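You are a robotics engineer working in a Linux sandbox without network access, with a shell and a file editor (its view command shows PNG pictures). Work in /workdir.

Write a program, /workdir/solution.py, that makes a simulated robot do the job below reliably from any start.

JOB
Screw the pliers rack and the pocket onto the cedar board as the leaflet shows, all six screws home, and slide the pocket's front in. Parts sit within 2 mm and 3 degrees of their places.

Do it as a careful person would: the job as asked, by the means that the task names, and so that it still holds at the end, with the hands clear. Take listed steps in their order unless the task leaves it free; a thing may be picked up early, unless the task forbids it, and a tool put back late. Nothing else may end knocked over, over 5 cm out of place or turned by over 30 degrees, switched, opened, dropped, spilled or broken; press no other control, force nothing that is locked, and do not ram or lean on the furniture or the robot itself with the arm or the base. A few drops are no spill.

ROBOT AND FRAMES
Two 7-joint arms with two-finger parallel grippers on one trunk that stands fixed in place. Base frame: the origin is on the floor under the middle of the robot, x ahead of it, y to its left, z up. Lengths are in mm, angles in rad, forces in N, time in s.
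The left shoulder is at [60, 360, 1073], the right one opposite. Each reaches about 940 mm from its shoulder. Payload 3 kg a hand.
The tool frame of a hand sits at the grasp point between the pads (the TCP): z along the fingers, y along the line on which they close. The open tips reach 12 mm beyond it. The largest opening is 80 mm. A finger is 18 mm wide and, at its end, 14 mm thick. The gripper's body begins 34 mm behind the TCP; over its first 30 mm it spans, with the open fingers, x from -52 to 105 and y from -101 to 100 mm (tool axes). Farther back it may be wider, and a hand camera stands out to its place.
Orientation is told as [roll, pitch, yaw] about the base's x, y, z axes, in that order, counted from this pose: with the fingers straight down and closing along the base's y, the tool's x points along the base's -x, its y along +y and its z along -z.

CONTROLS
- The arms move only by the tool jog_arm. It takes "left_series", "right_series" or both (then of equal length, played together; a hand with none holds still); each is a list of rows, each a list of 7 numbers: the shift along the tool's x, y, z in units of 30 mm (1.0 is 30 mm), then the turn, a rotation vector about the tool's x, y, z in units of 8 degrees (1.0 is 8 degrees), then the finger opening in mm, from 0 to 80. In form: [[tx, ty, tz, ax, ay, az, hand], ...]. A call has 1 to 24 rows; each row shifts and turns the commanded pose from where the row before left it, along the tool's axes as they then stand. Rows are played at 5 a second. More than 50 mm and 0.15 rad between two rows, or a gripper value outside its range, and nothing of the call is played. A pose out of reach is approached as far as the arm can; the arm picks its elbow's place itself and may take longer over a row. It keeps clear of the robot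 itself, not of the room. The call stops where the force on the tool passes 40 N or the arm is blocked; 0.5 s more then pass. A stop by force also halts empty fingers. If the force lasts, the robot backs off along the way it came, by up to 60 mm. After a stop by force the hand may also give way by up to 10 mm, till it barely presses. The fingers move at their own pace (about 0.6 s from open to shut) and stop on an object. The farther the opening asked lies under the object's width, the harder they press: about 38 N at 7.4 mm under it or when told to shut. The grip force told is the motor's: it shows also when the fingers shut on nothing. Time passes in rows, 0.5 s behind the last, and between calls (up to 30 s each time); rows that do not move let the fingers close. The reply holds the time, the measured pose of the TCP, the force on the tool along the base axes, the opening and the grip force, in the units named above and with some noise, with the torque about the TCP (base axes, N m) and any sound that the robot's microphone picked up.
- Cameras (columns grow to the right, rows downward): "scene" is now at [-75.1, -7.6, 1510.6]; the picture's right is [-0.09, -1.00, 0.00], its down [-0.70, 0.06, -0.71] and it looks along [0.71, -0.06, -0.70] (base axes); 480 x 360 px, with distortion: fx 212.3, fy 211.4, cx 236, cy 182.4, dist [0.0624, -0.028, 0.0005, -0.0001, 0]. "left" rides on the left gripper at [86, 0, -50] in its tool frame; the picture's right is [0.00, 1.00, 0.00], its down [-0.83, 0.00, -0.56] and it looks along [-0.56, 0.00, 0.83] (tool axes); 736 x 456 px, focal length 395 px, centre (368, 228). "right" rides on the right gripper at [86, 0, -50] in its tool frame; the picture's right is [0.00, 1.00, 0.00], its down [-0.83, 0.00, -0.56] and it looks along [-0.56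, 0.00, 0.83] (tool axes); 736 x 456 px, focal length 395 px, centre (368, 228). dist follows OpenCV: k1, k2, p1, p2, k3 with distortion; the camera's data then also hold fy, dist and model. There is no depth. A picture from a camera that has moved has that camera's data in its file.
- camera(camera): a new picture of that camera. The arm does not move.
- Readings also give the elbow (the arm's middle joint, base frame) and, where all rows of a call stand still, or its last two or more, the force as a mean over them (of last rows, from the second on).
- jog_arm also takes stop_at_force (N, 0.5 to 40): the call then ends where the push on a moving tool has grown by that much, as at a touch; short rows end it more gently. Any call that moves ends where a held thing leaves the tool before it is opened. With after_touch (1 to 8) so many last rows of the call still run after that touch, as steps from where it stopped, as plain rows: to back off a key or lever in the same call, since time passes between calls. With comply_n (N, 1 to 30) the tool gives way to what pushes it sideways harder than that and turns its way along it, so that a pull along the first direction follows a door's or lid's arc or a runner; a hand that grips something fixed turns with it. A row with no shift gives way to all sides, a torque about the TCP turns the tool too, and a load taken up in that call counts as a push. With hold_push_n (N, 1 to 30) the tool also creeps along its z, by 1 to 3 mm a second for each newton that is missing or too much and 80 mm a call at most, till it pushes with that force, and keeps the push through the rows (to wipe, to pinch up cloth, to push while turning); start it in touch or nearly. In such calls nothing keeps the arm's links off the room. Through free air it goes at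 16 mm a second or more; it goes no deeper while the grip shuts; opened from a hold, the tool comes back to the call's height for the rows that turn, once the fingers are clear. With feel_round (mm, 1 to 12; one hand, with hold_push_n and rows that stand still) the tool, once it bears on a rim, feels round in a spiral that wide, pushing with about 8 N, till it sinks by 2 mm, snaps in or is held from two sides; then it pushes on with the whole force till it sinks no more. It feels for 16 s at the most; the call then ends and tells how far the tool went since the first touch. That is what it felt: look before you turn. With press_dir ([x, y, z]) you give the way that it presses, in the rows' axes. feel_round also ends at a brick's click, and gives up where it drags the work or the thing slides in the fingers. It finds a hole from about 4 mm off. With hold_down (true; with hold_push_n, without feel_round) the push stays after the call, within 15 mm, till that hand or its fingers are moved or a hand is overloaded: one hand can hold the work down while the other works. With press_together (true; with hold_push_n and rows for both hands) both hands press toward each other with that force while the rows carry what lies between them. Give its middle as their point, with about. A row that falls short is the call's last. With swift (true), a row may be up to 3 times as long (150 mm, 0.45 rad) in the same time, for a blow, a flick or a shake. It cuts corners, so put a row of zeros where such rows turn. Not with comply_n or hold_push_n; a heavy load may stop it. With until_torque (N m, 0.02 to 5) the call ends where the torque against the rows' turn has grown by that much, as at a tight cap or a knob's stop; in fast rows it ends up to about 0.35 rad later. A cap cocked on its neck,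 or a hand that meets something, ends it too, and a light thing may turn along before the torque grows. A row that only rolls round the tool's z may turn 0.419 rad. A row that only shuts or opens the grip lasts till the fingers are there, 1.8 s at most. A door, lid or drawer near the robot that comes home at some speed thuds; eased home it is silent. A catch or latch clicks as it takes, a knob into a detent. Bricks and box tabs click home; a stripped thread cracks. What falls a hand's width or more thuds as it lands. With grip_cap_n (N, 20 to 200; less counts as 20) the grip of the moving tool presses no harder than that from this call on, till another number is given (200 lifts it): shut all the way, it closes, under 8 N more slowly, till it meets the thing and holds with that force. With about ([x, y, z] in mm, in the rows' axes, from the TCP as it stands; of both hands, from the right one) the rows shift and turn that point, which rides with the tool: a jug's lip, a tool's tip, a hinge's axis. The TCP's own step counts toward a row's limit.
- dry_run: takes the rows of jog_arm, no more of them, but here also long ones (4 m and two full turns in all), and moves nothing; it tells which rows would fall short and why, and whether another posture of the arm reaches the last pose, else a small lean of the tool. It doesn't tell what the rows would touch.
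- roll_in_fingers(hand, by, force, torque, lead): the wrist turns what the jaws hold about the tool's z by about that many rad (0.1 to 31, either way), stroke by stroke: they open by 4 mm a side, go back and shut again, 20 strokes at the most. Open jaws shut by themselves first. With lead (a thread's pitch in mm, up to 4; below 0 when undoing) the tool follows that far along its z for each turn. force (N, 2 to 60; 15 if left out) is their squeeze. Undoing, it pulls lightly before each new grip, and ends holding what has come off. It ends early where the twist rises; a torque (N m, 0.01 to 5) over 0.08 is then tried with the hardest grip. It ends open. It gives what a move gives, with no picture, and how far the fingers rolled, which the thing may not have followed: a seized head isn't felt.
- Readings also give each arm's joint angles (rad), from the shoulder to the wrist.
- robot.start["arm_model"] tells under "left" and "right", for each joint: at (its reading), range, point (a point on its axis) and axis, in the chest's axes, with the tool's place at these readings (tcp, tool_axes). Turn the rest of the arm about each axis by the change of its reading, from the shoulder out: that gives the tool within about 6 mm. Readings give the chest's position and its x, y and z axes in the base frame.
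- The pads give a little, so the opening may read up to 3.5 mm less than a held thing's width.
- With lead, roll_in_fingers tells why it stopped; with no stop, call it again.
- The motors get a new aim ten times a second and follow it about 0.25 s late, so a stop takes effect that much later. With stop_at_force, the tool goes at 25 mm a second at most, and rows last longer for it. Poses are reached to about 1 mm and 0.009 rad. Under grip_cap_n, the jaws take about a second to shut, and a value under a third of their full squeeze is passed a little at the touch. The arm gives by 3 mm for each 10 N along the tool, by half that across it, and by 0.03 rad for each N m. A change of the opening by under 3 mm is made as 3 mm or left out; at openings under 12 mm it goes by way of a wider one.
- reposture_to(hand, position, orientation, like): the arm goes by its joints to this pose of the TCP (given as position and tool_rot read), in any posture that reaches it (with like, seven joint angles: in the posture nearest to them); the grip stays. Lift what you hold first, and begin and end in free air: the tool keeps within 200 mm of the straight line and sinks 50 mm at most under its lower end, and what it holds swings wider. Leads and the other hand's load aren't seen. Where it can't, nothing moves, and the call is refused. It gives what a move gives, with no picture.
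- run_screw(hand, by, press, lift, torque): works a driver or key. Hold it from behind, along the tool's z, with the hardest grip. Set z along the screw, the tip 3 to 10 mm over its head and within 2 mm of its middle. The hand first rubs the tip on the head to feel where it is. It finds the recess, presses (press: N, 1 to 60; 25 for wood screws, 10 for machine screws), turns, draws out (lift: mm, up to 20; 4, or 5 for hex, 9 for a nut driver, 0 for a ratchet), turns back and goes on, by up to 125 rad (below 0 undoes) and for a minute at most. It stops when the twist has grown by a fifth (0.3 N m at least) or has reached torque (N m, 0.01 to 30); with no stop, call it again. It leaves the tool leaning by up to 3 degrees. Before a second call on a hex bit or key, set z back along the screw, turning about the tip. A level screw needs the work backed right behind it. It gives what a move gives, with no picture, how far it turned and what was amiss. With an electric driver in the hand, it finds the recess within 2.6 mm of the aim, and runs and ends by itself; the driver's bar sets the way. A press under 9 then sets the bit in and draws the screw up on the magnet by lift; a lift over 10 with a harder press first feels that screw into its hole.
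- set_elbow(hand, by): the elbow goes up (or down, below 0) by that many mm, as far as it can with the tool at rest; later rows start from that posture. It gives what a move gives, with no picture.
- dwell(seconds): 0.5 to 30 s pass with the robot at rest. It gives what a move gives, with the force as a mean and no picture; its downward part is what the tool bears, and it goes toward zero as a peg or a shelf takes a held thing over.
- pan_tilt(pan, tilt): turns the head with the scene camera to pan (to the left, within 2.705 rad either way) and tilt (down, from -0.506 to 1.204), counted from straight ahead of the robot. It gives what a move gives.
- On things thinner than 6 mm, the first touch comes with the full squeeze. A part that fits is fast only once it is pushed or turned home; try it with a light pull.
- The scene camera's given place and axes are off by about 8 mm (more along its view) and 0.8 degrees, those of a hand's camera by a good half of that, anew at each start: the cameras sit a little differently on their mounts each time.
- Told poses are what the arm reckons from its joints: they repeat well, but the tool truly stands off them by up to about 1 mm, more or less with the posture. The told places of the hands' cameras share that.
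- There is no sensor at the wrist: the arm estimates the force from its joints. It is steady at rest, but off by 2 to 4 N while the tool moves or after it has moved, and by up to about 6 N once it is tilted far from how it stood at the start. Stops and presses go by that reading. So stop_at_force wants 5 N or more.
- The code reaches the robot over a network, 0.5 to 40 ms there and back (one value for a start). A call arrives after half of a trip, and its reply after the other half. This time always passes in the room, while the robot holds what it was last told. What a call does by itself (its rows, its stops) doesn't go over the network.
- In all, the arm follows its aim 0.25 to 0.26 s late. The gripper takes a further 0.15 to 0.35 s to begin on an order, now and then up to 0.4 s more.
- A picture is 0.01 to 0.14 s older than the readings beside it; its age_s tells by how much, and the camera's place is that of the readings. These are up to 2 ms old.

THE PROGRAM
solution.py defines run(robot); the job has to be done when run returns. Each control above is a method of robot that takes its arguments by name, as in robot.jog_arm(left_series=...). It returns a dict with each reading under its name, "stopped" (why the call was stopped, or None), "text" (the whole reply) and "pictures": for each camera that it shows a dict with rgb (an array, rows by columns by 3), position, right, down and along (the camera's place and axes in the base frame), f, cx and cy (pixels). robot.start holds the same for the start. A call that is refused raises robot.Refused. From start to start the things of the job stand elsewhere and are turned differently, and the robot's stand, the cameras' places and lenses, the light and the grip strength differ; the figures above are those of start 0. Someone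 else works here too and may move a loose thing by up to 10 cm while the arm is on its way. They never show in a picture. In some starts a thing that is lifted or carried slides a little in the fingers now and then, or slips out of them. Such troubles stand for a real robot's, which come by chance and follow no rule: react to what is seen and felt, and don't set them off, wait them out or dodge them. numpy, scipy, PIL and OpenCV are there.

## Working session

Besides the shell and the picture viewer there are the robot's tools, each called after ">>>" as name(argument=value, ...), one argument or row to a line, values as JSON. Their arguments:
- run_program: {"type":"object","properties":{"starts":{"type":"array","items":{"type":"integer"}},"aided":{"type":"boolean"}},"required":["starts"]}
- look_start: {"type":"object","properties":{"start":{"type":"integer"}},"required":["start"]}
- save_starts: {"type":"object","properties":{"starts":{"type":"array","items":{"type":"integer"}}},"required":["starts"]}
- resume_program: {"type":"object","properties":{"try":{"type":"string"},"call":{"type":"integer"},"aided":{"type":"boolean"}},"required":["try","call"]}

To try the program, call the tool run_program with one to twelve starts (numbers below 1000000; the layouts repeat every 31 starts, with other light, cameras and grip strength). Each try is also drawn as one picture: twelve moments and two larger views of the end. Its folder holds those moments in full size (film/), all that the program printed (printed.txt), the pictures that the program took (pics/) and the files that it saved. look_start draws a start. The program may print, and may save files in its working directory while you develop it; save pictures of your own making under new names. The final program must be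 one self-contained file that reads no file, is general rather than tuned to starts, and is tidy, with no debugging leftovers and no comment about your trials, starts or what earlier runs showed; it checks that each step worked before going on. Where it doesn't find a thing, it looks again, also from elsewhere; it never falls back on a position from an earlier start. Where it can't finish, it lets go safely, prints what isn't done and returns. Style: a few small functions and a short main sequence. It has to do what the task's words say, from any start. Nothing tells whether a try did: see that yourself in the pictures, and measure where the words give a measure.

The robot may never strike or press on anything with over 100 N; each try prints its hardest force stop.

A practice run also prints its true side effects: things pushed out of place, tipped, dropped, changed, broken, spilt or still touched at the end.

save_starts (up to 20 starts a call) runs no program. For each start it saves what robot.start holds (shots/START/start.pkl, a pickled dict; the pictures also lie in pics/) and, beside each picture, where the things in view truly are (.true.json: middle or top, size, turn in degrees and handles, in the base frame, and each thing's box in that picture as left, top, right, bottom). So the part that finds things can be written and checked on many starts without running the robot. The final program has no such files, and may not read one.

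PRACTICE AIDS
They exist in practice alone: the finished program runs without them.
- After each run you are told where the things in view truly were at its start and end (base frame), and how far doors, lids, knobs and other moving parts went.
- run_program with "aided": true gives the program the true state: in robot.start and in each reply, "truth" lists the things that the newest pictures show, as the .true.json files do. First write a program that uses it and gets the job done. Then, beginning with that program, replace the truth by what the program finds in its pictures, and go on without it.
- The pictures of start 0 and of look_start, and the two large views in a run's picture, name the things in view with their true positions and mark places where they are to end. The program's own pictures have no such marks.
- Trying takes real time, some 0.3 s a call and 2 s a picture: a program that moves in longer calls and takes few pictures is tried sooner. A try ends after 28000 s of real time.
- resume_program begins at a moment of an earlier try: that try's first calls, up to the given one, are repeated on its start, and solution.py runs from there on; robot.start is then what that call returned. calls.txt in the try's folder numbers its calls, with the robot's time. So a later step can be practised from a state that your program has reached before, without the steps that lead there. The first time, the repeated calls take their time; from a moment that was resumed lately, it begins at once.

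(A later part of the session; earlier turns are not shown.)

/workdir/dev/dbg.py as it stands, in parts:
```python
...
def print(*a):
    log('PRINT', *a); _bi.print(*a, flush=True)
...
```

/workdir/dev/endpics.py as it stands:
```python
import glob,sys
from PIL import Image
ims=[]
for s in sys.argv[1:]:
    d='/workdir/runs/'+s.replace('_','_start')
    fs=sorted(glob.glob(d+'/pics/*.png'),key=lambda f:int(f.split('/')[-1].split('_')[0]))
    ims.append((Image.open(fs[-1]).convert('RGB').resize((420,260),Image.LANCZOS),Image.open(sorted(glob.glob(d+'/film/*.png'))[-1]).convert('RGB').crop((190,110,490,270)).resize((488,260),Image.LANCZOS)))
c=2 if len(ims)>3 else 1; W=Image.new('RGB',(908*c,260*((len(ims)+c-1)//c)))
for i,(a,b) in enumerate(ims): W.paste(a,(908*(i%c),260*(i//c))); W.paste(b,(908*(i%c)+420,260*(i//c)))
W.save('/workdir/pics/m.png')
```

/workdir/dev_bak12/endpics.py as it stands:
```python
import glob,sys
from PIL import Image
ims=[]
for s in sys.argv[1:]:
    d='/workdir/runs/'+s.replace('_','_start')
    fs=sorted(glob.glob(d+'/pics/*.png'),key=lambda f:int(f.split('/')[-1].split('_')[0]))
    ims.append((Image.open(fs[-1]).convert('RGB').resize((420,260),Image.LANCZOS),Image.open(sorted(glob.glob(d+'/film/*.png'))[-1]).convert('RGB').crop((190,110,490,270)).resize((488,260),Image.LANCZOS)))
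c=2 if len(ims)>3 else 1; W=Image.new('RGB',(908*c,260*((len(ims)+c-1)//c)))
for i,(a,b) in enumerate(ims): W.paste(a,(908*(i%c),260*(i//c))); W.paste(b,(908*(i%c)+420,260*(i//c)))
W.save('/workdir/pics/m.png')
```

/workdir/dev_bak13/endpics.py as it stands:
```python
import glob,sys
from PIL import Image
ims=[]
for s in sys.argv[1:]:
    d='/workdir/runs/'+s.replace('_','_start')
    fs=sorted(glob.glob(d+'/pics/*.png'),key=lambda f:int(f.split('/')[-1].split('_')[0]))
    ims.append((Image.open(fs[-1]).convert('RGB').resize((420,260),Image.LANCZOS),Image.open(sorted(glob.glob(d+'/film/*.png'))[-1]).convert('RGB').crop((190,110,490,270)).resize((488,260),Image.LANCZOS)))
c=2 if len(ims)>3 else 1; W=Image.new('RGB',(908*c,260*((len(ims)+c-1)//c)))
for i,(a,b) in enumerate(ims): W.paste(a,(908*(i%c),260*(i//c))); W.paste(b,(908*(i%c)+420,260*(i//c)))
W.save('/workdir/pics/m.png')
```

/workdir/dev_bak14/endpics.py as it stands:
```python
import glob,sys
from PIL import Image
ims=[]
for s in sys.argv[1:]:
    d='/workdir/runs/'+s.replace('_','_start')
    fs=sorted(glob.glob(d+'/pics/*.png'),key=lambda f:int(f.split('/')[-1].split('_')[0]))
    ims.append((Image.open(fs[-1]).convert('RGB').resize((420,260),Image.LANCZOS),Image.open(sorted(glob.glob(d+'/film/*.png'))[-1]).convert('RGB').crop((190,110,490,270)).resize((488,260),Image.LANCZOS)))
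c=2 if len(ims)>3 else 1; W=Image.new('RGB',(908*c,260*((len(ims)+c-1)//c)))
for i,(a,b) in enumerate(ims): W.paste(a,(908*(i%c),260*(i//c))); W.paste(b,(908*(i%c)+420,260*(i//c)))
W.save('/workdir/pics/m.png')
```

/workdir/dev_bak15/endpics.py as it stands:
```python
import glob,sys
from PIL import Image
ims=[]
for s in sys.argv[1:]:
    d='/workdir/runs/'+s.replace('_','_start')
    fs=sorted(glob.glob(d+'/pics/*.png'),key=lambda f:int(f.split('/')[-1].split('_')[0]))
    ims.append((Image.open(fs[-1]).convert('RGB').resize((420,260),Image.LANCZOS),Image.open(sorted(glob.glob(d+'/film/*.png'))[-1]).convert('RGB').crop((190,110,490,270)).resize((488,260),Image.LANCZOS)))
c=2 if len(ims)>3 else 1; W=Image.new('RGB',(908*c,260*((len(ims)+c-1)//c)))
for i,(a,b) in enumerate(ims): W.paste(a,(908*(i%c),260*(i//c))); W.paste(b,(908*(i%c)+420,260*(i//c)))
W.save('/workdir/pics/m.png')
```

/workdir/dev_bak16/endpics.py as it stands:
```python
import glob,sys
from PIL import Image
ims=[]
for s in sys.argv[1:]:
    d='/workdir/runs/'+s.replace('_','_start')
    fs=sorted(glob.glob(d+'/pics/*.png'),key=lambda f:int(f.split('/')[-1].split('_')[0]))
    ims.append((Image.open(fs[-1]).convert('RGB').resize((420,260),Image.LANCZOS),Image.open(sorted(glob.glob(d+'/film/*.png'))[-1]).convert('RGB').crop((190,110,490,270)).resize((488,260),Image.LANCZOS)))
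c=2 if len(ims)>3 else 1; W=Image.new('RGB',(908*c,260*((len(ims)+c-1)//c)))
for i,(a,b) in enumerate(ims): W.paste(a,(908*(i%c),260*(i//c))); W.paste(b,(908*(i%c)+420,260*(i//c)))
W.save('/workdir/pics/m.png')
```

>>> run_program(
  starts=[293,294,295,296,297,298,299,300,301,302],
)

```text
start 293: the program ran to its end; ended at 816 s after 503 calls; force stops 0; side effects: none; picture: runs/092_start293/film.png
truly, at the start (base frame, mm): cedar board middle [788.0, -65.0, 749.0], turned -109.0 degrees; walnut spacer middle [670.0, 180.0, 750.0], turned 152.0 degrees; walnut spacer middle [649.0, 290.0, 750.0], turned 170.0 degrees; pliers bar middle [621.0, -76.0, 747.0], turned -89.0 degrees; grooved cherry block middle [923.0, 194.0, 750.0], turned 153.0 degrees; grooved cherry block middle [752.0, 289.0, 750.0], turned -12.0 degrees; pocket front middle [725.0, 387.0, 750.0], turned 115.0 degrees; wood screw middle [580.0, -329.0, 761.0], turned -53.0 degrees; wood screw middle [598.0, -353.0, 761.0], turned -53.0 degrees; wood screw middle [616.0, -377.0, 761.0], turned -53.0 degrees; wood screw middle [604.0, -311.0, 761.0], turned -53.0 degrees; wood screw middle [622.0, -335.0, 761.0], turned -53.0 degrees; wood screw middle [640.0, -359.0, 761.0], turned -53.0 degrees; cross screwdriver middle [788.0, -435.0, 841.0], turned -123.0 degrees; electric cross screwdriver middle [833.0, -365.0, 899.0], turned -123.0 degrees; screw stand middle [609.0, -344.0, 754.0], turned -53.0 degrees
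truly, at the end (base frame, mm): cedar board middle [669.0, -8.0, 749.0], turned -103.0 degrees; walnut spacer middle [670.0, -3.0, 766.0], turned 167.0 degrees; walnut spacer middle [701.0, 133.0, 766.0], turned 166.0 degrees; pliers bar middle [667.0, 70.0, 783.0], turned 77.0 degrees; grooved cherry block middle [655.0, -72.0, 766.0], turned 166.0 degrees; grooved cherry block middle [637.0, -151.0, 766.0], turned -14.0 degrees; pocket front middle [650.0, -113.0, 775.0], turned -103.0 degrees; wood screw middle [654.0, -73.0, 760.0], turned 165.0 degrees; wood screw middle [689.0, -8.0, 760.0], turned -165.0 degrees; wood screw middle [651.0, 1.0, 774.0], turned 12.0 degrees; wood screw middle [636.0, -151.0, 760.0], turned -173.0 degrees; cross screwdriver middle [788.0, -435.0, 841.0], turned -123.0 degrees; electric cross screwdriver middle [833.0, -362.0, 899.0], turned -123.0 degrees; way bar (green end pushed in: it drives in; red: o middle [829.0, -361.0, 848.0], slid to 5.0 (shut -5.0, open 5.0); screw stand middle [605.0, -345.0, 754.0], turned -51.0 degrees; tool block middle [810.0, -401.0, 775.0], turned -123.0 degrees
truly, parts that move: way bar (green end pushed in: it drives in; red: o slides from -5 (shut) to 5 (open) mm: 5 at the start, 5 to 5 on the way, 5 at the end; electric cross screwdriver shaft turns from 0 (shut) to 360 (open) degrees: 0 at the start, -14327.9 to 0 on the way, -14327.9 at the end

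start 294: the program ran to its end; ended at 801 s after 486 calls; force stops 0; side effects: none; picture: runs/092_start294/film.png
truly, at the start (base frame, mm): cedar board middle [805.0, -51.0, 749.0], turned -106.0 degrees; walnut spacer middle [611.0, 97.0, 750.0], turned 166.0 degrees; walnut spacer middle [606.0, 200.0, 750.0], turned -180.0 degrees; pliers bar middle [643.0, -45.0, 747.0], turned -78.0 degrees; grooved cherry block middle [715.0, 176.0, 750.0], turned -177.0 degrees; grooved cherry block middle [730.0, 249.0, 750.0], turned -16.0 degrees; pocket front middle [786.0, 367.0, 750.0], turned -113.0 degrees; wood screw middle [576.0, -241.0, 761.0], turned -68.0 degrees; wood screw middle [587.0, -269.0, 761.0], turned -68.0 degrees; wood screw middle [598.0, -297.0, 761.0], turned -68.0 degrees; wood screw middle [603.0, -230.0, 761.0], turned -68.0 degrees; wood screw middle [615.0, -258.0, 761.0], turned -68.0 degrees; wood screw middle [626.0, -286.0, 761.0], turned -68.0 degrees; screw stand middle [600.0, -264.0, 754.0], turned -68.0 degrees; electric cross screwdriver middle [829.0, -348.0, 899.0], turned -116.0 degrees; cross screwdriver middle [793.0, -423.0, 841.0], turned -116.0 degrees
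truly, at the end (base frame, mm): 
truly, parts that move: way bar (green end pushed in: it drives in; red: o slides from -5 (shut) to 5 (open) mm: 5 at the start, 5 to 5 on the way, 5 at the end; electric cross screwdriver shaft turns from 0 (shut) to 360 (open) degrees: 0 at the start, -14244 to 0 on the way, -14244 at the end

start 295: the program ran to its end; ended at 972 s after 656 calls; force stops 0; side effects: hb cedar on the floor; hb spacer1 on the floor; hb spacer2 on the floor; hb wood1 on the floor; hb wood4 on the floor; hb tools power is still touched; picture: runs/092_start295/film.png
truly, at the start (base frame, mm): cedar board middle [784.0, -36.0, 749.0], turned -79.0 degrees; walnut spacer middle [626.0, 177.0, 750.0], turned 178.0 degrees; walnut spacer middle [700.0, 266.0, 750.0], turned 158.0 degrees; pliers bar middle [603.0, -69.0, 747.0], turned -111.0 degrees; grooved cherry block middle [755.0, 196.0, 750.0], turned -155.0 degrees; grooved cherry block middle [822.0, 303.0, 750.0], turned -4.0 degrees; pocket front middle [837.0, 370.0, 750.0], turned 179.0 degrees; wood screw middle [662.0, -284.0, 761.0], turned -67.0 degrees; wood screw middle [674.0, -311.0, 761.0], turned -67.0 degrees; wood screw middle [686.0, -339.0, 761.0], turned -67.0 degrees; wood screw middle [690.0, -272.0, 761.0], turned -67.0 degrees; wood screw middle [702.0, -299.0, 761.0], turned -67.0 degrees; wood screw middle [714.0, -327.0, 761.0], turned -67.0 degrees; electric cross screwdriver middle [822.0, -341.0, 899.0], turned -100.0 degrees; way bar (green end pushed in: it drives in; red: o middle [818.0, -340.0, 848.0], slid to 5.0 (shut -5.0, open 5.0); screw stand middle [687.0, -306.0, 754.0], turned -67.0 degrees
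truly, at the end (base frame, mm): pliers bar middle [589.0, 94.0, 747.0], turned 83.0 degrees; grooved cherry block middle [802.0, 244.0, 750.0], turned 180.0 degrees; grooved cherry block middle [822.0, 303.0, 750.0], turned -4.0 degrees; pocket front middle [837.0, 370.0, 750.0], turned 179.0 degrees; wood screw middle [581.0, 25.0, 756.0], turned -132.0 degrees; electric cross screwdriver middle [731.0, -208.0, 1018.0], turned -88.0 degrees; way bar (green end pushed in: it drives in; red: o middle [719.0, -208.0, 969.0], slid to 5.0 (shut -5.0, open 5.0); electric cross screwdriver shaft middle [717.0, -208.0, 915.0], turned to -11778.1 degrees (shut 0.0, open 360.0); cross screwdriver middle [809.0, -424.0, 841.0], turned -100.0 degrees; screw stand middle [683.0, -312.0, 754.0], turned -64.0 degrees; tool block middle [816.0, -383.0, 775.0], turned -100.0 degrees
truly, parts that move: way bar (green end pushed in: it drives in; red: o slides from -5 (shut) to 5 (open) mm: 5 at the start, 5 to 5 on the way, 5 at the end; electric cross screwdriver shaft turns from 0 (shut) to 360 (open) degrees: 0 at the start, -11778.1 to 0 on the way, -11778.1 at the end
Trying to start a screw of the bar: stopped in row 8 (right hand): the held thing left the tool.
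Trying to start a screw of the bar: the screw has not found its pilot hole.
Trying to start a screw of the bar: the screw has not found its pilot hole.
Trying to start a screw of the bar: the pliers bar is not where it should be.
Trying to start a screw of the bar: the bit has slipped off the screw.
Trying to get ready: not found: board.
Trying to get ready: not found: board.
Trying to get ready: not found: board.
Trying to get ready: not found: board.
Trying to get ready: not found: board.
Trying to get ready: not found: board.
Trying to get ready: not found: board.
Trying to get ready: not found: board.
Trying to get ready: not found: board.
Trying to clear the hands: the driver is not seen in the fingers.
Not done: start a screw of the bar
Not done: drive a screw of the bar
Not done: drive a screw of the bar
Not done: place the left block
Not done: drive a screw of the left block
Not done: place the right block
Not done: drive a screw of the right block
Not done: put the driver back
Not done: fetch the front
Not done: set the front into the grooves
Not done: push the front home

start 296: the program ran to its end; ended at 760 s after 465 calls; force stops 0; side effects: none; picture: runs/092_start296/film.png
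truly, at the start (base frame, mm): cedar board middle [811.0, -48.0, 749.0], turned -113.0 degrees; walnut spacer middle [716.0, 191.0, 750.0], turned 178.0 degrees; walnut spacer middle [678.0, 257.0, 750.0], turned -152.0 degrees; pliers bar middle [626.0, -18.0, 747.0], turned -86.0 degrees; grooved cherry block middle [833.0, 214.0, 750.0], turned 176.0 degrees; grooved cherry block middle [814.0, 272.0, 750.0], turned 25.0 degrees; pocket front middle [766.0, 372.0, 750.0], turned -32.0 degrees; wood screw middle [718.0, -297.0, 761.0], turned -107.0 degrees; wood screw middle [709.0, -326.0, 761.0], turned -107.0 degrees; wood screw middle [747.0, -306.0, 761.0], turned -107.0 degrees
truly, at the end (base frame, mm): cedar board middle [670.0, -8.0, 749.0], turned -103.0 degrees; walnut spacer middle [671.0, -3.0, 766.0], turned 167.0 degrees; walnut spacer middle [703.0, 134.0, 766.0], turned 166.0 degrees; pliers bar middle [668.0, 70.0, 783.0], turned -103.0 degrees; grooved cherry block middle [655.0, -72.0, 766.0], turned 166.0 degrees; grooved cherry block middle [637.0, -150.0, 766.0], turned -14.0 degrees; pocket front middle [651.0, -112.0, 775.0], turned -103.0 degrees; wood screw middle [655.0, -72.0, 760.0], turned 98.0 degrees; wood screw middle [636.0, -150.0, 760.0], turned 171.0 degrees; electric cross screwdriver middle [885.0, -327.0, 899.0], turned -71.0 degrees; screw stand middle [718.0, -330.0, 754.0], turned -107.0 degrees; cross screwdriver middle [914.0, -404.0, 841.0], turned -71.0 degrees; way bar (green end pushed in: it drives in; red: o middle [881.0, -328.0, 848.0], slid to 5.0 (shut -5.0, open 5.0); electric cross screwdriver shaft middle [887.0, -325.0, 795.0], turned to -14203.7 degrees (shut 0.0, open 360.0); tool block middle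 [901.0, -365.0, 775.0], turned -71.0 degrees
truly, parts that move: way bar (green end pushed in: it drives in; red: o slides from -5 (shut) to 5 (open) mm: 5 at the start, 5 to 5 on the way, 5 at the end; electric cross screwdriver shaft turns from 0 (shut) to 360 (open) degrees: 0 at the start, -14203.7 to 0 on the way, -14203.7 at the end

start 297: the program ran to its end; ended at 791 s after 490 calls; force stops 0; side effects: none; picture: runs/092_start297/film.png
truly, at the start (base frame, mm): cedar board middle [796.0, 39.0, 749.0], turned -95.0 degrees; walnut spacer middle [612.0, 199.0, 750.0], turned -173.0 degrees; walnut spacer middle [647.0, 290.0, 750.0], turned 171.0 degrees; pliers bar middle [652.0, -32.0, 747.0], turned -95.0 degrees; grooved cherry block middle [872.0, 300.0, 750.0], turned 169.0 degrees; grooved cherry block middle [847.0, 363.0, 750.0], turned -2.0 degrees; pocket front middle [597.0, 403.0, 750.0], turned -112.0 degrees; wood screw middle [587.0, -173.0, 761.0], turned -86.0 degrees; wood screw middle [589.0, -203.0, 761.0], turned -86.0 degrees; wood screw middle [591.0, -233.0, 761.0], turned -86.0 degrees; wood screw middle [617.0, -171.0, 761.0], turned -86.0 degrees; wood screw middle [618.0, -201.0, 761.0], turned -86.0 degrees; wood screw middle [620.0, -231.0, 761.0], turned -86.0 degrees; electric cross screwdriver middle [861.0, -277.0, 899.0], turned -100.0 degrees; screw stand middle [603.0, -202.0, 754.0], turned -86.0 degrees; way bar (green end pushed in: it drives in; red: o middle [856.0, -276.0, 848.0], slid to 5.0 (shut -5.0, open 5.0)
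truly, at the end (base frame, mm): cedar board middle [641.0, 52.0, 749.0], turned -95.0 degrees; walnut spacer middle [641.0, 57.0, 766.0], turned 175.0 degrees; walnut spacer middle [653.0, 197.0, 766.0], turned 175.0 degrees; pliers bar middle [627.0, 129.0, 783.0], turned -95.0 degrees; grooved cherry block middle [635.0, -14.0, 766.0], turned 174.0 degrees; grooved cherry block middle [628.0, -94.0, 766.0], turned -6.0 degrees; pocket front middle [637.0, -54.0, 775.0], turned -95.0 degrees; wood screw middle [635.0, -14.0, 760.0], turned -174.0 degrees; wood screw middle [661.0, 55.0, 760.0], turned 166.0 degrees; wood screw middle [628.0, -94.0, 760.0], turned 93.0 degrees; cross screwdriver middle [846.0, -359.0, 841.0], turned -100.0 degrees; electric cross screwdriver middle [859.0, -274.0, 899.0], turned -101.0 degrees; way bar (green end pushed in: it drives in; red: o middle [855.0, -274.0, 848.0], slid to 5.0 (shut -5.0, open 5.0); screw stand middle [599.0, -203.0, 754.0], turned -86.0 degrees; tool block middle [854.0, -319.0, 775.0], turned -100.0 degrees; electric cross screwdriver shaft middle [861.0, -276.0, 795.0], turned to -14278.0 degrees (shut 0.0, open 360.0)
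truly, parts that move: way bar (green end pushed in: it drives in; red: o slides from -5 (shut) to 5 (open) mm: 5 at the start, 5 to 5 on the way, 5 at the end; electric cross screwdriver shaft turns from 0 (shut) to 360 (open) degrees: 0 at the start, -14278 to 0 on the way, -14278 at the end
Trying to get ready: the spacer is not where it should be.

start 298: the program ran to its end; ended at 795 s after 502 calls; force stops 0; side effects: none; picture: runs/092_start298/film.png
truly, at the start (base frame, mm): cedar board middle [764.0, -30.0, 749.0], turned -99.0 degrees; walnut spacer middle [576.0, 169.0, 750.0], turned 158.0 degrees; walnut spacer middle [624.0, 286.0, 750.0], turned -144.0 degrees; pliers bar middle [597.0, -120.0, 747.0], turned -85.0 degrees; grooved cherry block middle [819.0, 218.0, 750.0], turned 175.0 degrees; grooved cherry block middle [894.0, 206.0, 750.0], turned -14.0 degrees; pocket front middle [853.0, 365.0, 750.0], turned -133.0 degrees; wood screw middle [646.0, -315.0, 761.0], turned -109.0 degrees; wood screw middle [636.0, -343.0, 761.0], turned -109.0 degrees; wood screw middle [626.0, -371.0, 761.0], turned -109.0 degrees; wood screw middle [675.0, -325.0, 761.0], turned -109.0 degrees; wood screw middle [665.0, -353.0, 761.0], turned -109.0 degrees; wood screw middle [655.0, -381.0, 761.0], turned -109.0 degrees; screw stand middle [650.0, -348.0, 754.0], turned -109.0 degrees; electric cross screwdriver middle [879.0, -363.0, 899.0], turned -71.0 degrees; way bar (green end pushed in: it drives in; red: o middle [874.0, -364.0, 848.0], slid to 5.0 (shut -5.0, open 5.0)
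truly, at the end (base frame, mm): 
truly, parts that move: way bar (green end pushed in: it drives in; red: o slides from -5 (shut) to 5 (open) mm: 5 at the start, 5 to 5 on the way, 5 at the end; electric cross screwdriver shaft turns from 0 (shut) to 360 (open) degrees: 0 at the start, -14418 to 0 on the way, -14418 at the end

start 299: the program ran to its end; ended at 824 s after 510 calls; force stops 1, the hardest at 40 N; side effects: none; picture: runs/092_start299/film.png
truly, at the start (base frame, mm): cedar board middle [771.0, 58.0, 749.0], turned -100.0 degrees; walnut spacer middle [600.0, 218.0, 750.0], turned -145.0 degrees; walnut spacer middle [684.0, 341.0, 750.0], turned -146.0 degrees; pliers bar middle [611.0, 60.0, 747.0], turned -78.0 degrees; grooved cherry block middle [792.0, 321.0, 750.0], turned 168.0 degrees; grooved cherry block middle [892.0, 289.0, 750.0], turned -8.0 degrees; pocket front middle [894.0, 448.0, 750.0], turned -163.0 degrees; wood screw middle [698.0, -204.0, 761.0], turned -70.0 degrees; wood screw middle [708.0, -232.0, 761.0], turned -70.0 degrees; wood screw middle [719.0, -260.0, 761.0], turned -70.0 degrees; wood screw middle [726.0, -193.0, 761.0], turned -70.0 degrees; wood screw middle [737.0, -221.0, 761.0], turned -70.0 degrees; wood screw middle [747.0, -249.0, 761.0], turned -70.0 degrees; screw stand middle [722.0, -227.0, 754.0], turned -70.0 degrees; electric cross screwdriver middle [875.0, -281.0, 899.0], turned -59.0 degrees; way bar (green end pushed in: it drives in; red: o middle [871.0, -284.0, 848.0], slid to 5.0 (shut -5.0, open 5.0)
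truly, at the end (base frame, mm): cedar board middle [650.0, 34.0, 749.0], turned -103.0 degrees; walnut spacer middle [651.0, 39.0, 766.0], turned 167.0 degrees; walnut spacer middle [683.0, 175.0, 766.0], turned 167.0 degrees; pliers bar middle [647.0, 112.0, 783.0], turned -103.0 degrees; grooved cherry block middle [635.0, -30.0, 766.0], turned 167.0 degrees; grooved cherry block middle [617.0, -108.0, 766.0], turned -14.0 degrees; pocket front middle [631.0, -70.0, 775.0], turned -103.0 degrees; wood screw middle [635.0, -30.0, 760.0], turned 148.0 degrees; wood screw middle [670.0, 34.0, 760.0], turned 24.0 degrees; wood screw middle [617.0, -108.0, 760.0], turned -130.0 degrees; electric cross screwdriver middle [873.0, -282.0, 899.0], turned -59.0 degrees; way bar (green end pushed in: it drives in; red: o middle [870.0, -284.0, 848.0], slid to 5.0 (shut -5.0, open 5.0); cross screwdriver middle [919.0, -353.0, 841.0], turned -59.0 degrees; screw stand middle [716.0, -228.0, 754.0], turned -70.0 degrees; electric cross screwdriver shaft middle [875.0, -281.0, 795.0], turned to -14479.8 degrees (shut 0.0, open 360.0); tool block middle [897.0, -317.0, 775.0], turned -59.0 degrees
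truly, parts that move: way bar (green end pushed in: it drives in; red: o slides from -5 (shut) to 5 (open) mm: 5 at the start, 5 to 5 on the way, 5 at the end; electric cross screwdriver shaft turns from 0 (shut) to 360 (open) degrees: 0 at the start, -14479.8 to 0 on the way, -14479.8 at the end
Trying to get ready: the pliers bar is not where it should be.

start 300: the program ran to its end; ended at 932 s after 570 calls; force stops 0; side effects: none; picture: runs/092_start300/film.png
truly, at the start (base frame, mm): cedar board middle [753.0, -1.0, 749.0], turned -96.0 degrees; walnut spacer middle [668.0, 253.0, 750.0], turned -160.0 degrees; walnut spacer middle [676.0, 326.0, 750.0], turned -153.0 degrees; pliers bar middle [603.0, 72.0, 747.0], turned -92.0 degrees; grooved cherry block middle [758.0, 256.0, 750.0], turned 168.0 degrees; grooved cherry block middle [882.0, 304.0, 750.0], turned 10.0 degrees; pocket front middle [907.0, 388.0, 750.0], turned -67.0 degrees; wood screw middle [568.0, -206.0, 761.0], turned -56.0 degrees; wood screw middle [585.0, -230.0, 761.0], turned -56.0 degrees; wood screw middle [602.0, -255.0, 761.0], turned -56.0 degrees; wood screw middle [593.0, -189.0, 761.0], turned -56.0 degrees; wood screw middle [610.0, -214.0, 761.0], turned -56.0 degrees; wood screw middle [627.0, -238.0, 761.0], turned -56.0 degrees; screw stand middle [597.0, -222.0, 754.0], turned -56.0 degrees; electric cross screwdriver middle [741.0, -307.0, 899.0], turned -83.0 degrees; way bar (green end pushed in: it drives in; red: o middle [737.0, -308.0, 848.0], slid to 5.0 (shut -5.0, open 5.0)
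truly, at the end (base frame, mm): 
truly, parts that move: way bar (green end pushed in: it drives in; red: o slides from -5 (shut) to 5 (open) mm: 5 at the start, 5 to 5 on the way, 5 at the end; electric cross screwdriver shaft turns from 0 (shut) to 360 (open) degrees: 0 at the start, -20994.5 to 0 on the way, -20994.5 at the end

start 301: the program ran to its end; ended at 999 s after 611 calls; force stops 0; side effects: none; picture: runs/092_start301/film.png
truly, at the start (base frame, mm): cedar board middle [785.0, -61.0, 749.0], turned -89.0 degrees; walnut spacer middle [707.0, 200.0, 750.0], turned -170.0 degrees; walnut spacer middle [596.0, 257.0, 750.0], turned -154.0 degrees; pliers bar middle [626.0, 57.0, 747.0], turned -56.0 degrees; grooved cherry block middle [871.0, 212.0, 750.0], turned 174.0 degrees; grooved cherry block middle [729.0, 265.0, 750.0], turned -22.0 degrees; pocket front middle [854.0, 396.0, 750.0], turned 114.0 degrees; wood screw middle [681.0, -366.0, 761.0], turned -55.0 degrees; wood screw middle [698.0, -391.0, 761.0], turned -55.0 degrees; wood screw middle [715.0, -415.0, 761.0], turned -55.0 degrees; wood screw middle [705.0, -349.0, 761.0], turned -55.0 degrees; wood screw middle [722.0, -374.0, 761.0], turned -55.0 degrees; wood screw middle [739.0, -398.0, 761.0], turned -55.0 degrees; screw stand middle [710.0, -382.0, 754.0], turned -55.0 degrees; cross screwdriver middle [931.0, -292.0, 841.0], turned -102.0 degrees; electric cross screwdriver middle [947.0, -210.0, 899.0], turned -102.0 degrees
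truly, at the end (base frame, mm): cedar board middle [671.0, 21.0, 749.0], turned -91.0 degrees; walnut spacer middle [672.0, 26.0, 766.0], turned 179.0 degrees; walnut spacer middle [673.0, 166.0, 766.0], turned 179.0 degrees; pliers bar middle [652.0, 96.0, 783.0], turned -91.0 degrees; grooved cherry block middle [671.0, -45.0, 766.0], turned 179.0 degrees; grooved cherry block middle [670.0, -125.0, 766.0], turned -2.0 degrees; pocket front middle [675.0, -85.0, 775.0], turned -91.0 degrees; wood screw middle [671.0, -45.0, 760.0], turned -74.0 degrees; wood screw middle [691.0, 25.0, 760.0], turned -136.0 degrees; wood screw middle [652.0, 26.0, 774.0], turned -14.0 degrees; wood screw middle [670.0, -125.0, 760.0], turned 16.0 degrees; screw stand middle [706.0, -382.0, 754.0], turned -55.0 degrees; cross screwdriver middle [931.0, -292.0, 841.0], turned -102.0 degrees
truly, parts that move: way bar (green end pushed in: it drives in; red: o slides from -5 (shut) to 5 (open) mm: 5 at the start, 5 to 5 on the way, 5 at the end; electric cross screwdriver shaft turns from 0 (shut) to 360 (open) degrees: 0 at the start, 0 to 0 on the way, 0 at the end
Trying to place the left spacer: stopped in row 5 (left hand): the held thing left the tool.
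Trying to drive a screw of the left spacer: the right hand does not get to its place.
Trying to place the right spacer: stopped in row 6 (left hand): the held thing left the tool.
Trying to start a screw of the bar: the right hand does not get to its place.
Trying to place the left block: the grooved block is not where it should be.

start 302: the program ran to its end; ended at 913 s after 567 calls; force stops 0; side effects: none; picture: runs/092_start302/film.png
truly, at the start (base frame, mm): cedar board middle [759.0, -51.0, 749.0], turned -90.0 degrees; walnut spacer middle [611.0, 107.0, 750.0], turned -173.0 degrees; walnut spacer middle [712.0, 255.0, 750.0], turned -156.0 degrees; pliers bar middle [621.0, -38.0, 747.0], turned -84.0 degrees; grooved cherry block middle [814.0, 196.0, 750.0], turned -163.0 degrees; grooved cherry block middle [809.0, 265.0, 750.0], turned -21.0 degrees; pocket front middle [788.0, 365.0, 750.0], turned -82.0 degrees; wood screw middle [623.0, -230.0, 761.0], turned -105.0 degrees; wood screw middle [615.0, -259.0, 761.0], turned -105.0 degrees; wood screw middle [607.0, -288.0, 761.0], turned -105.0 degrees; wood screw middle [652.0, -237.0, 761.0], turned -105.0 degrees; wood screw middle [644.0, -266.0, 761.0], turned -105.0 degrees; wood screw middle [636.0, -295.0, 761.0], turned -105.0 degrees; electric cross screwdriver middle [770.0, -317.0, 899.0], turned -85.0 degrees; way bar (green end pushed in: it drives in; red: o middle [766.0, -317.0, 848.0], slid to 5.0 (shut -5.0, open 5.0); screw stand middle [629.0, -262.0, 754.0], turned -105.0 degrees
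truly, at the end (base frame, mm): cedar board middle [670.0, 19.0, 749.0], turned -91.0 degrees; walnut spacer middle [673.0, 164.0, 766.0], turned 179.0 degrees; walnut spacer middle [670.0, 24.0, 766.0], turned 179.0 degrees; pliers bar middle [652.0, 95.0, 783.0], turned -91.0 degrees; grooved cherry block middle [669.0, -47.0, 766.0], turned 178.0 degrees; grooved cherry block middle [668.0, -127.0, 766.0], turned -2.0 degrees; pocket front middle [673.0, -87.0, 775.0], turned -91.0 degrees; wood screw middle [690.0, 24.0, 760.0], turned 135.0 degrees; wood screw middle [669.0, -47.0, 760.0], turned 105.0 degrees; wood screw middle [667.0, -127.0, 760.0], turned -79.0 degrees; electric cross screwdriver middle [768.0, -318.0, 899.0], turned -84.0 degrees; cross screwdriver middle [779.0, -400.0, 841.0], turned -85.0 degrees; way bar (green end pushed in: it drives in; red: o middle [764.0, -318.0, 848.0], slid to 5.0 (shut -5.0, open 5.0); electric cross screwdriver shaft middle [771.0, -317.0, 795.0], turned to -16134.8 degrees (shut 0.0, open 360.0); tool block middle [775.0, -359.0, 775.0], turned -85.0 degrees; screw stand middle [621.0, -253.0, 754.0], turned -108.0 degrees
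truly, parts that move: way bar (green end pushed in: it drives in; red: o slides from -5 (shut) to 5 (open) mm: 5 at the start, 5 to 5 on the way, 5 at the end; electric cross screwdriver shaft turns from 0 (shut) to 360 (open) degrees: 0 at the start, -16134.8 to 0 on the way, -16134.8 at the end
Trying to get ready: stopped in row 4 (left hand): the held thing left the tool.
Trying to place the right block: stopped in row 6 (left hand): the held thing left the tool.
```

```bash
cd /workdir; python3 dev/endpics.py 092_294 092_298 092_300; ls runs/092_start295/pics | grep png | tr '\n' ' ' | sed 's/.png//g' | cut -c400-
```

```text
ight 184_left 189_left 193_left 202_left 206_right 214_right 216_right 233_right 237_left 242_left 245_left 253_left 262_left 263_right 266_right 268_right 270_right 272_right 285_right 287_right 296_right 298_right 306_right 309_right 315_right 317_right 337_right 339_right 346_right 350_right 357_right 359_right 399_left 400_right 403_right 405_right 463_left 464_right 467_right 469_right 474_left 475_right 477_left 478_right 480_left 481_right 483_left 484_right 486_left 487_right 491_left 493_left 495_left 498_left 504_left 507_left 518_left 523_left 531_left 534_right 536_right 550_left 551_right 553_left 554_right 556_left 557_right 560_left 561_right 563_left 564_right 569_left 570_right 572_left 573_right 575_left 576_right 578_left 579_right 581_left 582_right 587_left 588_right 590_left 591_right 593_left 594_right 596_left 597_right 599_left 600_right 605_left 606_right 608_left 609_right 612_left 613_right 615_left 616_right 618_left 619_right 624_left 625_right 627_left 628_right 630_left 631_right 633_left 634_right 636_left 637_right 641_left 642_right 644_left 645_right 647_left 648_right 650_left 651_right 653_left 654_right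 658_left 659_right 661_left 662_right 664_left 665_right 668_left 669_right 671_left 672_right 676_left 677_right 679_left 680_right 682_left 683_right 685_left 686_right 688_left 689_right 693_left 694_right 696_left 697_right 699_left 700_right 702_left 703_right 705_left 706_right 711_right 
```

View /workdir/pics/m.png

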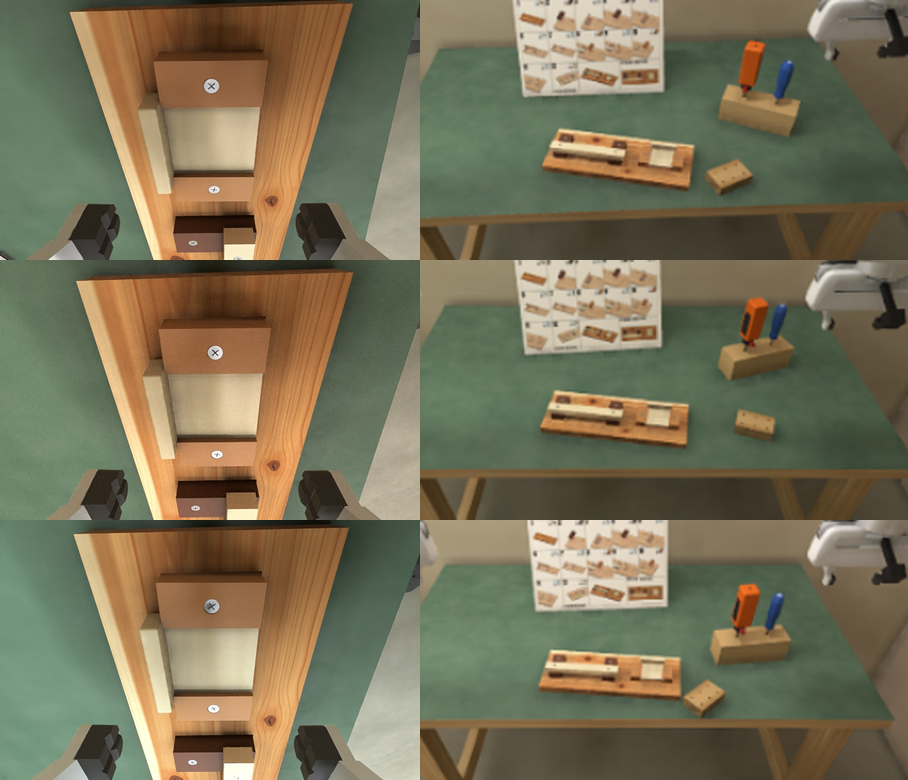

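View /workdir/runs/092_start295/film.png

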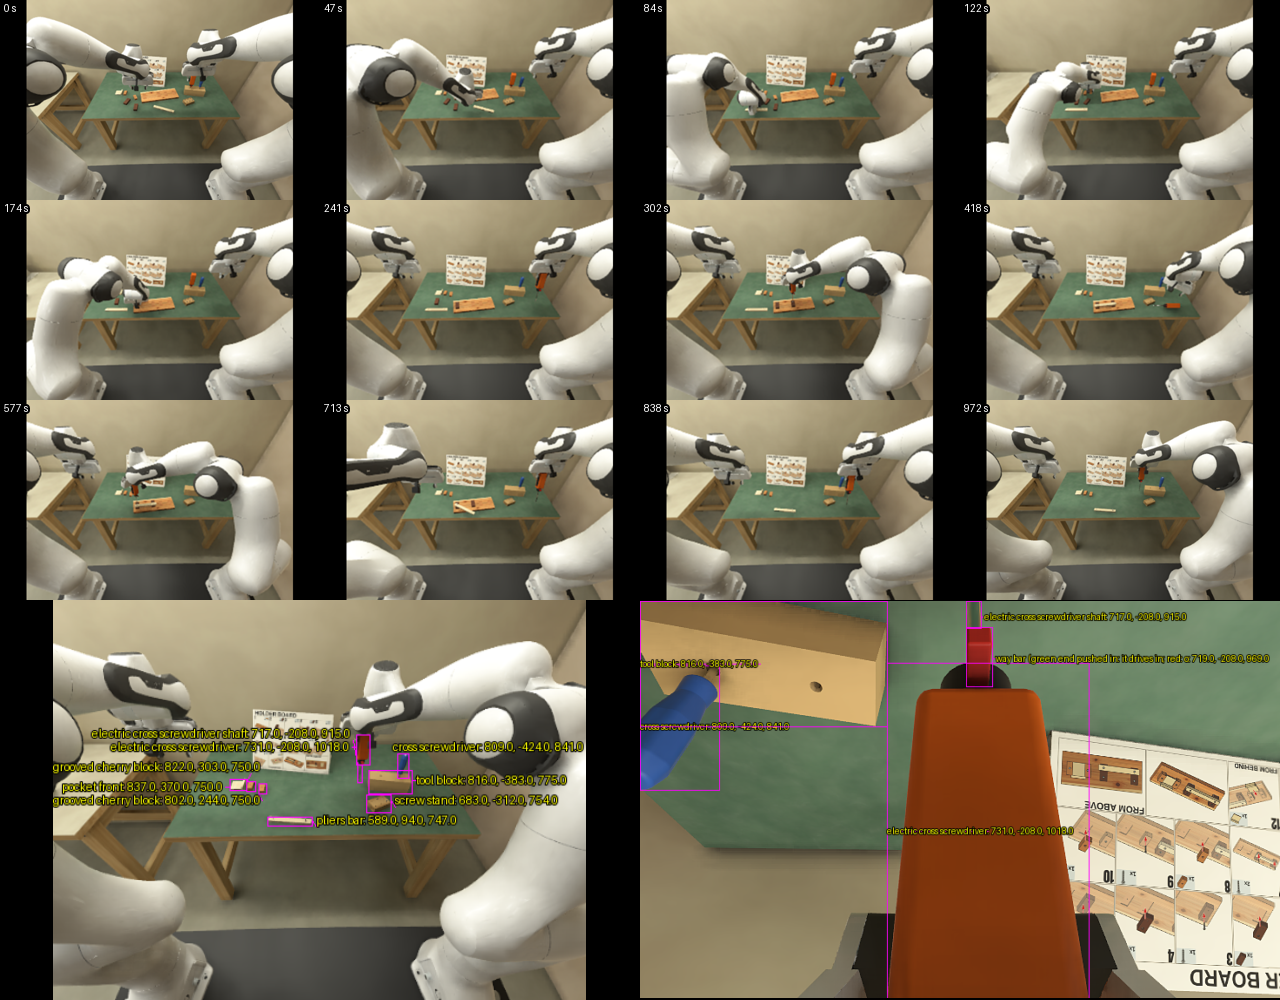

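```bash
cd /workdir && cmp solution.py final_092.py && echo same && python3 -c "import ast;ast.parse(open('solution.py').read());print('parses')" && wc -l solution.py && grep -nE "open\(|imread|imwrite|np\.load|pickle|truth" solution.py | head; ls -d tries/* 2>/dev/null | tail -12; tail -70 solution.py
```

```text
same
parses
1822 solution.py
        thing = bench.held(arm)
        if thing and not arm.holds(thing):
            bench.drop(thing)
            thing = None
        if thing is None and arm.grip < 80:
            arm.set_grip(min(80.0, arm.opening + 10))
        if thing and thing.shape is DRIVER:
            lift_tip(bench)
        else:
            height = np.clip(arm.height + (0 if thing else 50), TABLE + 130, TABLE + 340)
            arm.probe(raised(arm.pose, height - arm.height), pace=15)
            require(thing is None or arm.holds(thing), 'a part has slipped out of the fingers')


def beyond_repair(bench):
    """Whether a part that already hangs on a screw has been lost."""
    return any(thing.started for thing in bench.lost())


def get_ready(bench):
    """Takes stock of the table, lays down any held part and brings the board within reach."""
    lift_hands(bench)
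    survey(bench)
    if not bench.left.calibrated:
        calibrate(bench, bench.right)
        calibrate(bench, bench.left)
        survey(bench)
    for arm in bench.arms[::-1]:
        if bench.held(arm) and bench.held(arm).shape is not DRIVER:
            put_down(bench, arm)
    if bench.driver_astray:
        recover_driver(bench)
    if board_slack(bench, bench.board.pose) < (0 if bench.part_at(LEAFLET[0][2]) else 10):
        if bench.all(DRIVER):
            return_driver(bench)
        bring_board(bench)


def clear_hands(bench):
    """Lets go of what is still held, and takes both hands away."""
    lift_hands(bench)
    if bench.all(DRIVER) and bench.driver_astray:
        lay_driver(bench)
    elif bench.all(DRIVER):
        return_driver(bench)
    for arm in bench.arms:
        if bench.held(arm):
            put_down(bench, arm)
    for arm in bench.arms:
        bench.use(arm)


def attempt(bench, name, step, arguments=()):
    """Does a step; tells whether it has worked."""
    try:
        step(bench, *arguments)
    except (Setback, bench.robot.Refused) as setback:
        print(f'Trying to {name}: {setback}.')
        return False
    return True


def run(robot):
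    bench, ready, setbacks = Bench(robot), False, 0
    while open_steps(bench) and setbacks < MOST_SETBACKS and not beyond_repair(bench):
        ready = attempt(bench, *open_steps(bench)[0]) if ready else attempt(bench, 'get ready', get_ready)
        setbacks += not ready
    attempt(bench, 'clear the hands', clear_hands)
    for name, _, _ in open_steps(bench):
        print('Not done:', name)
```

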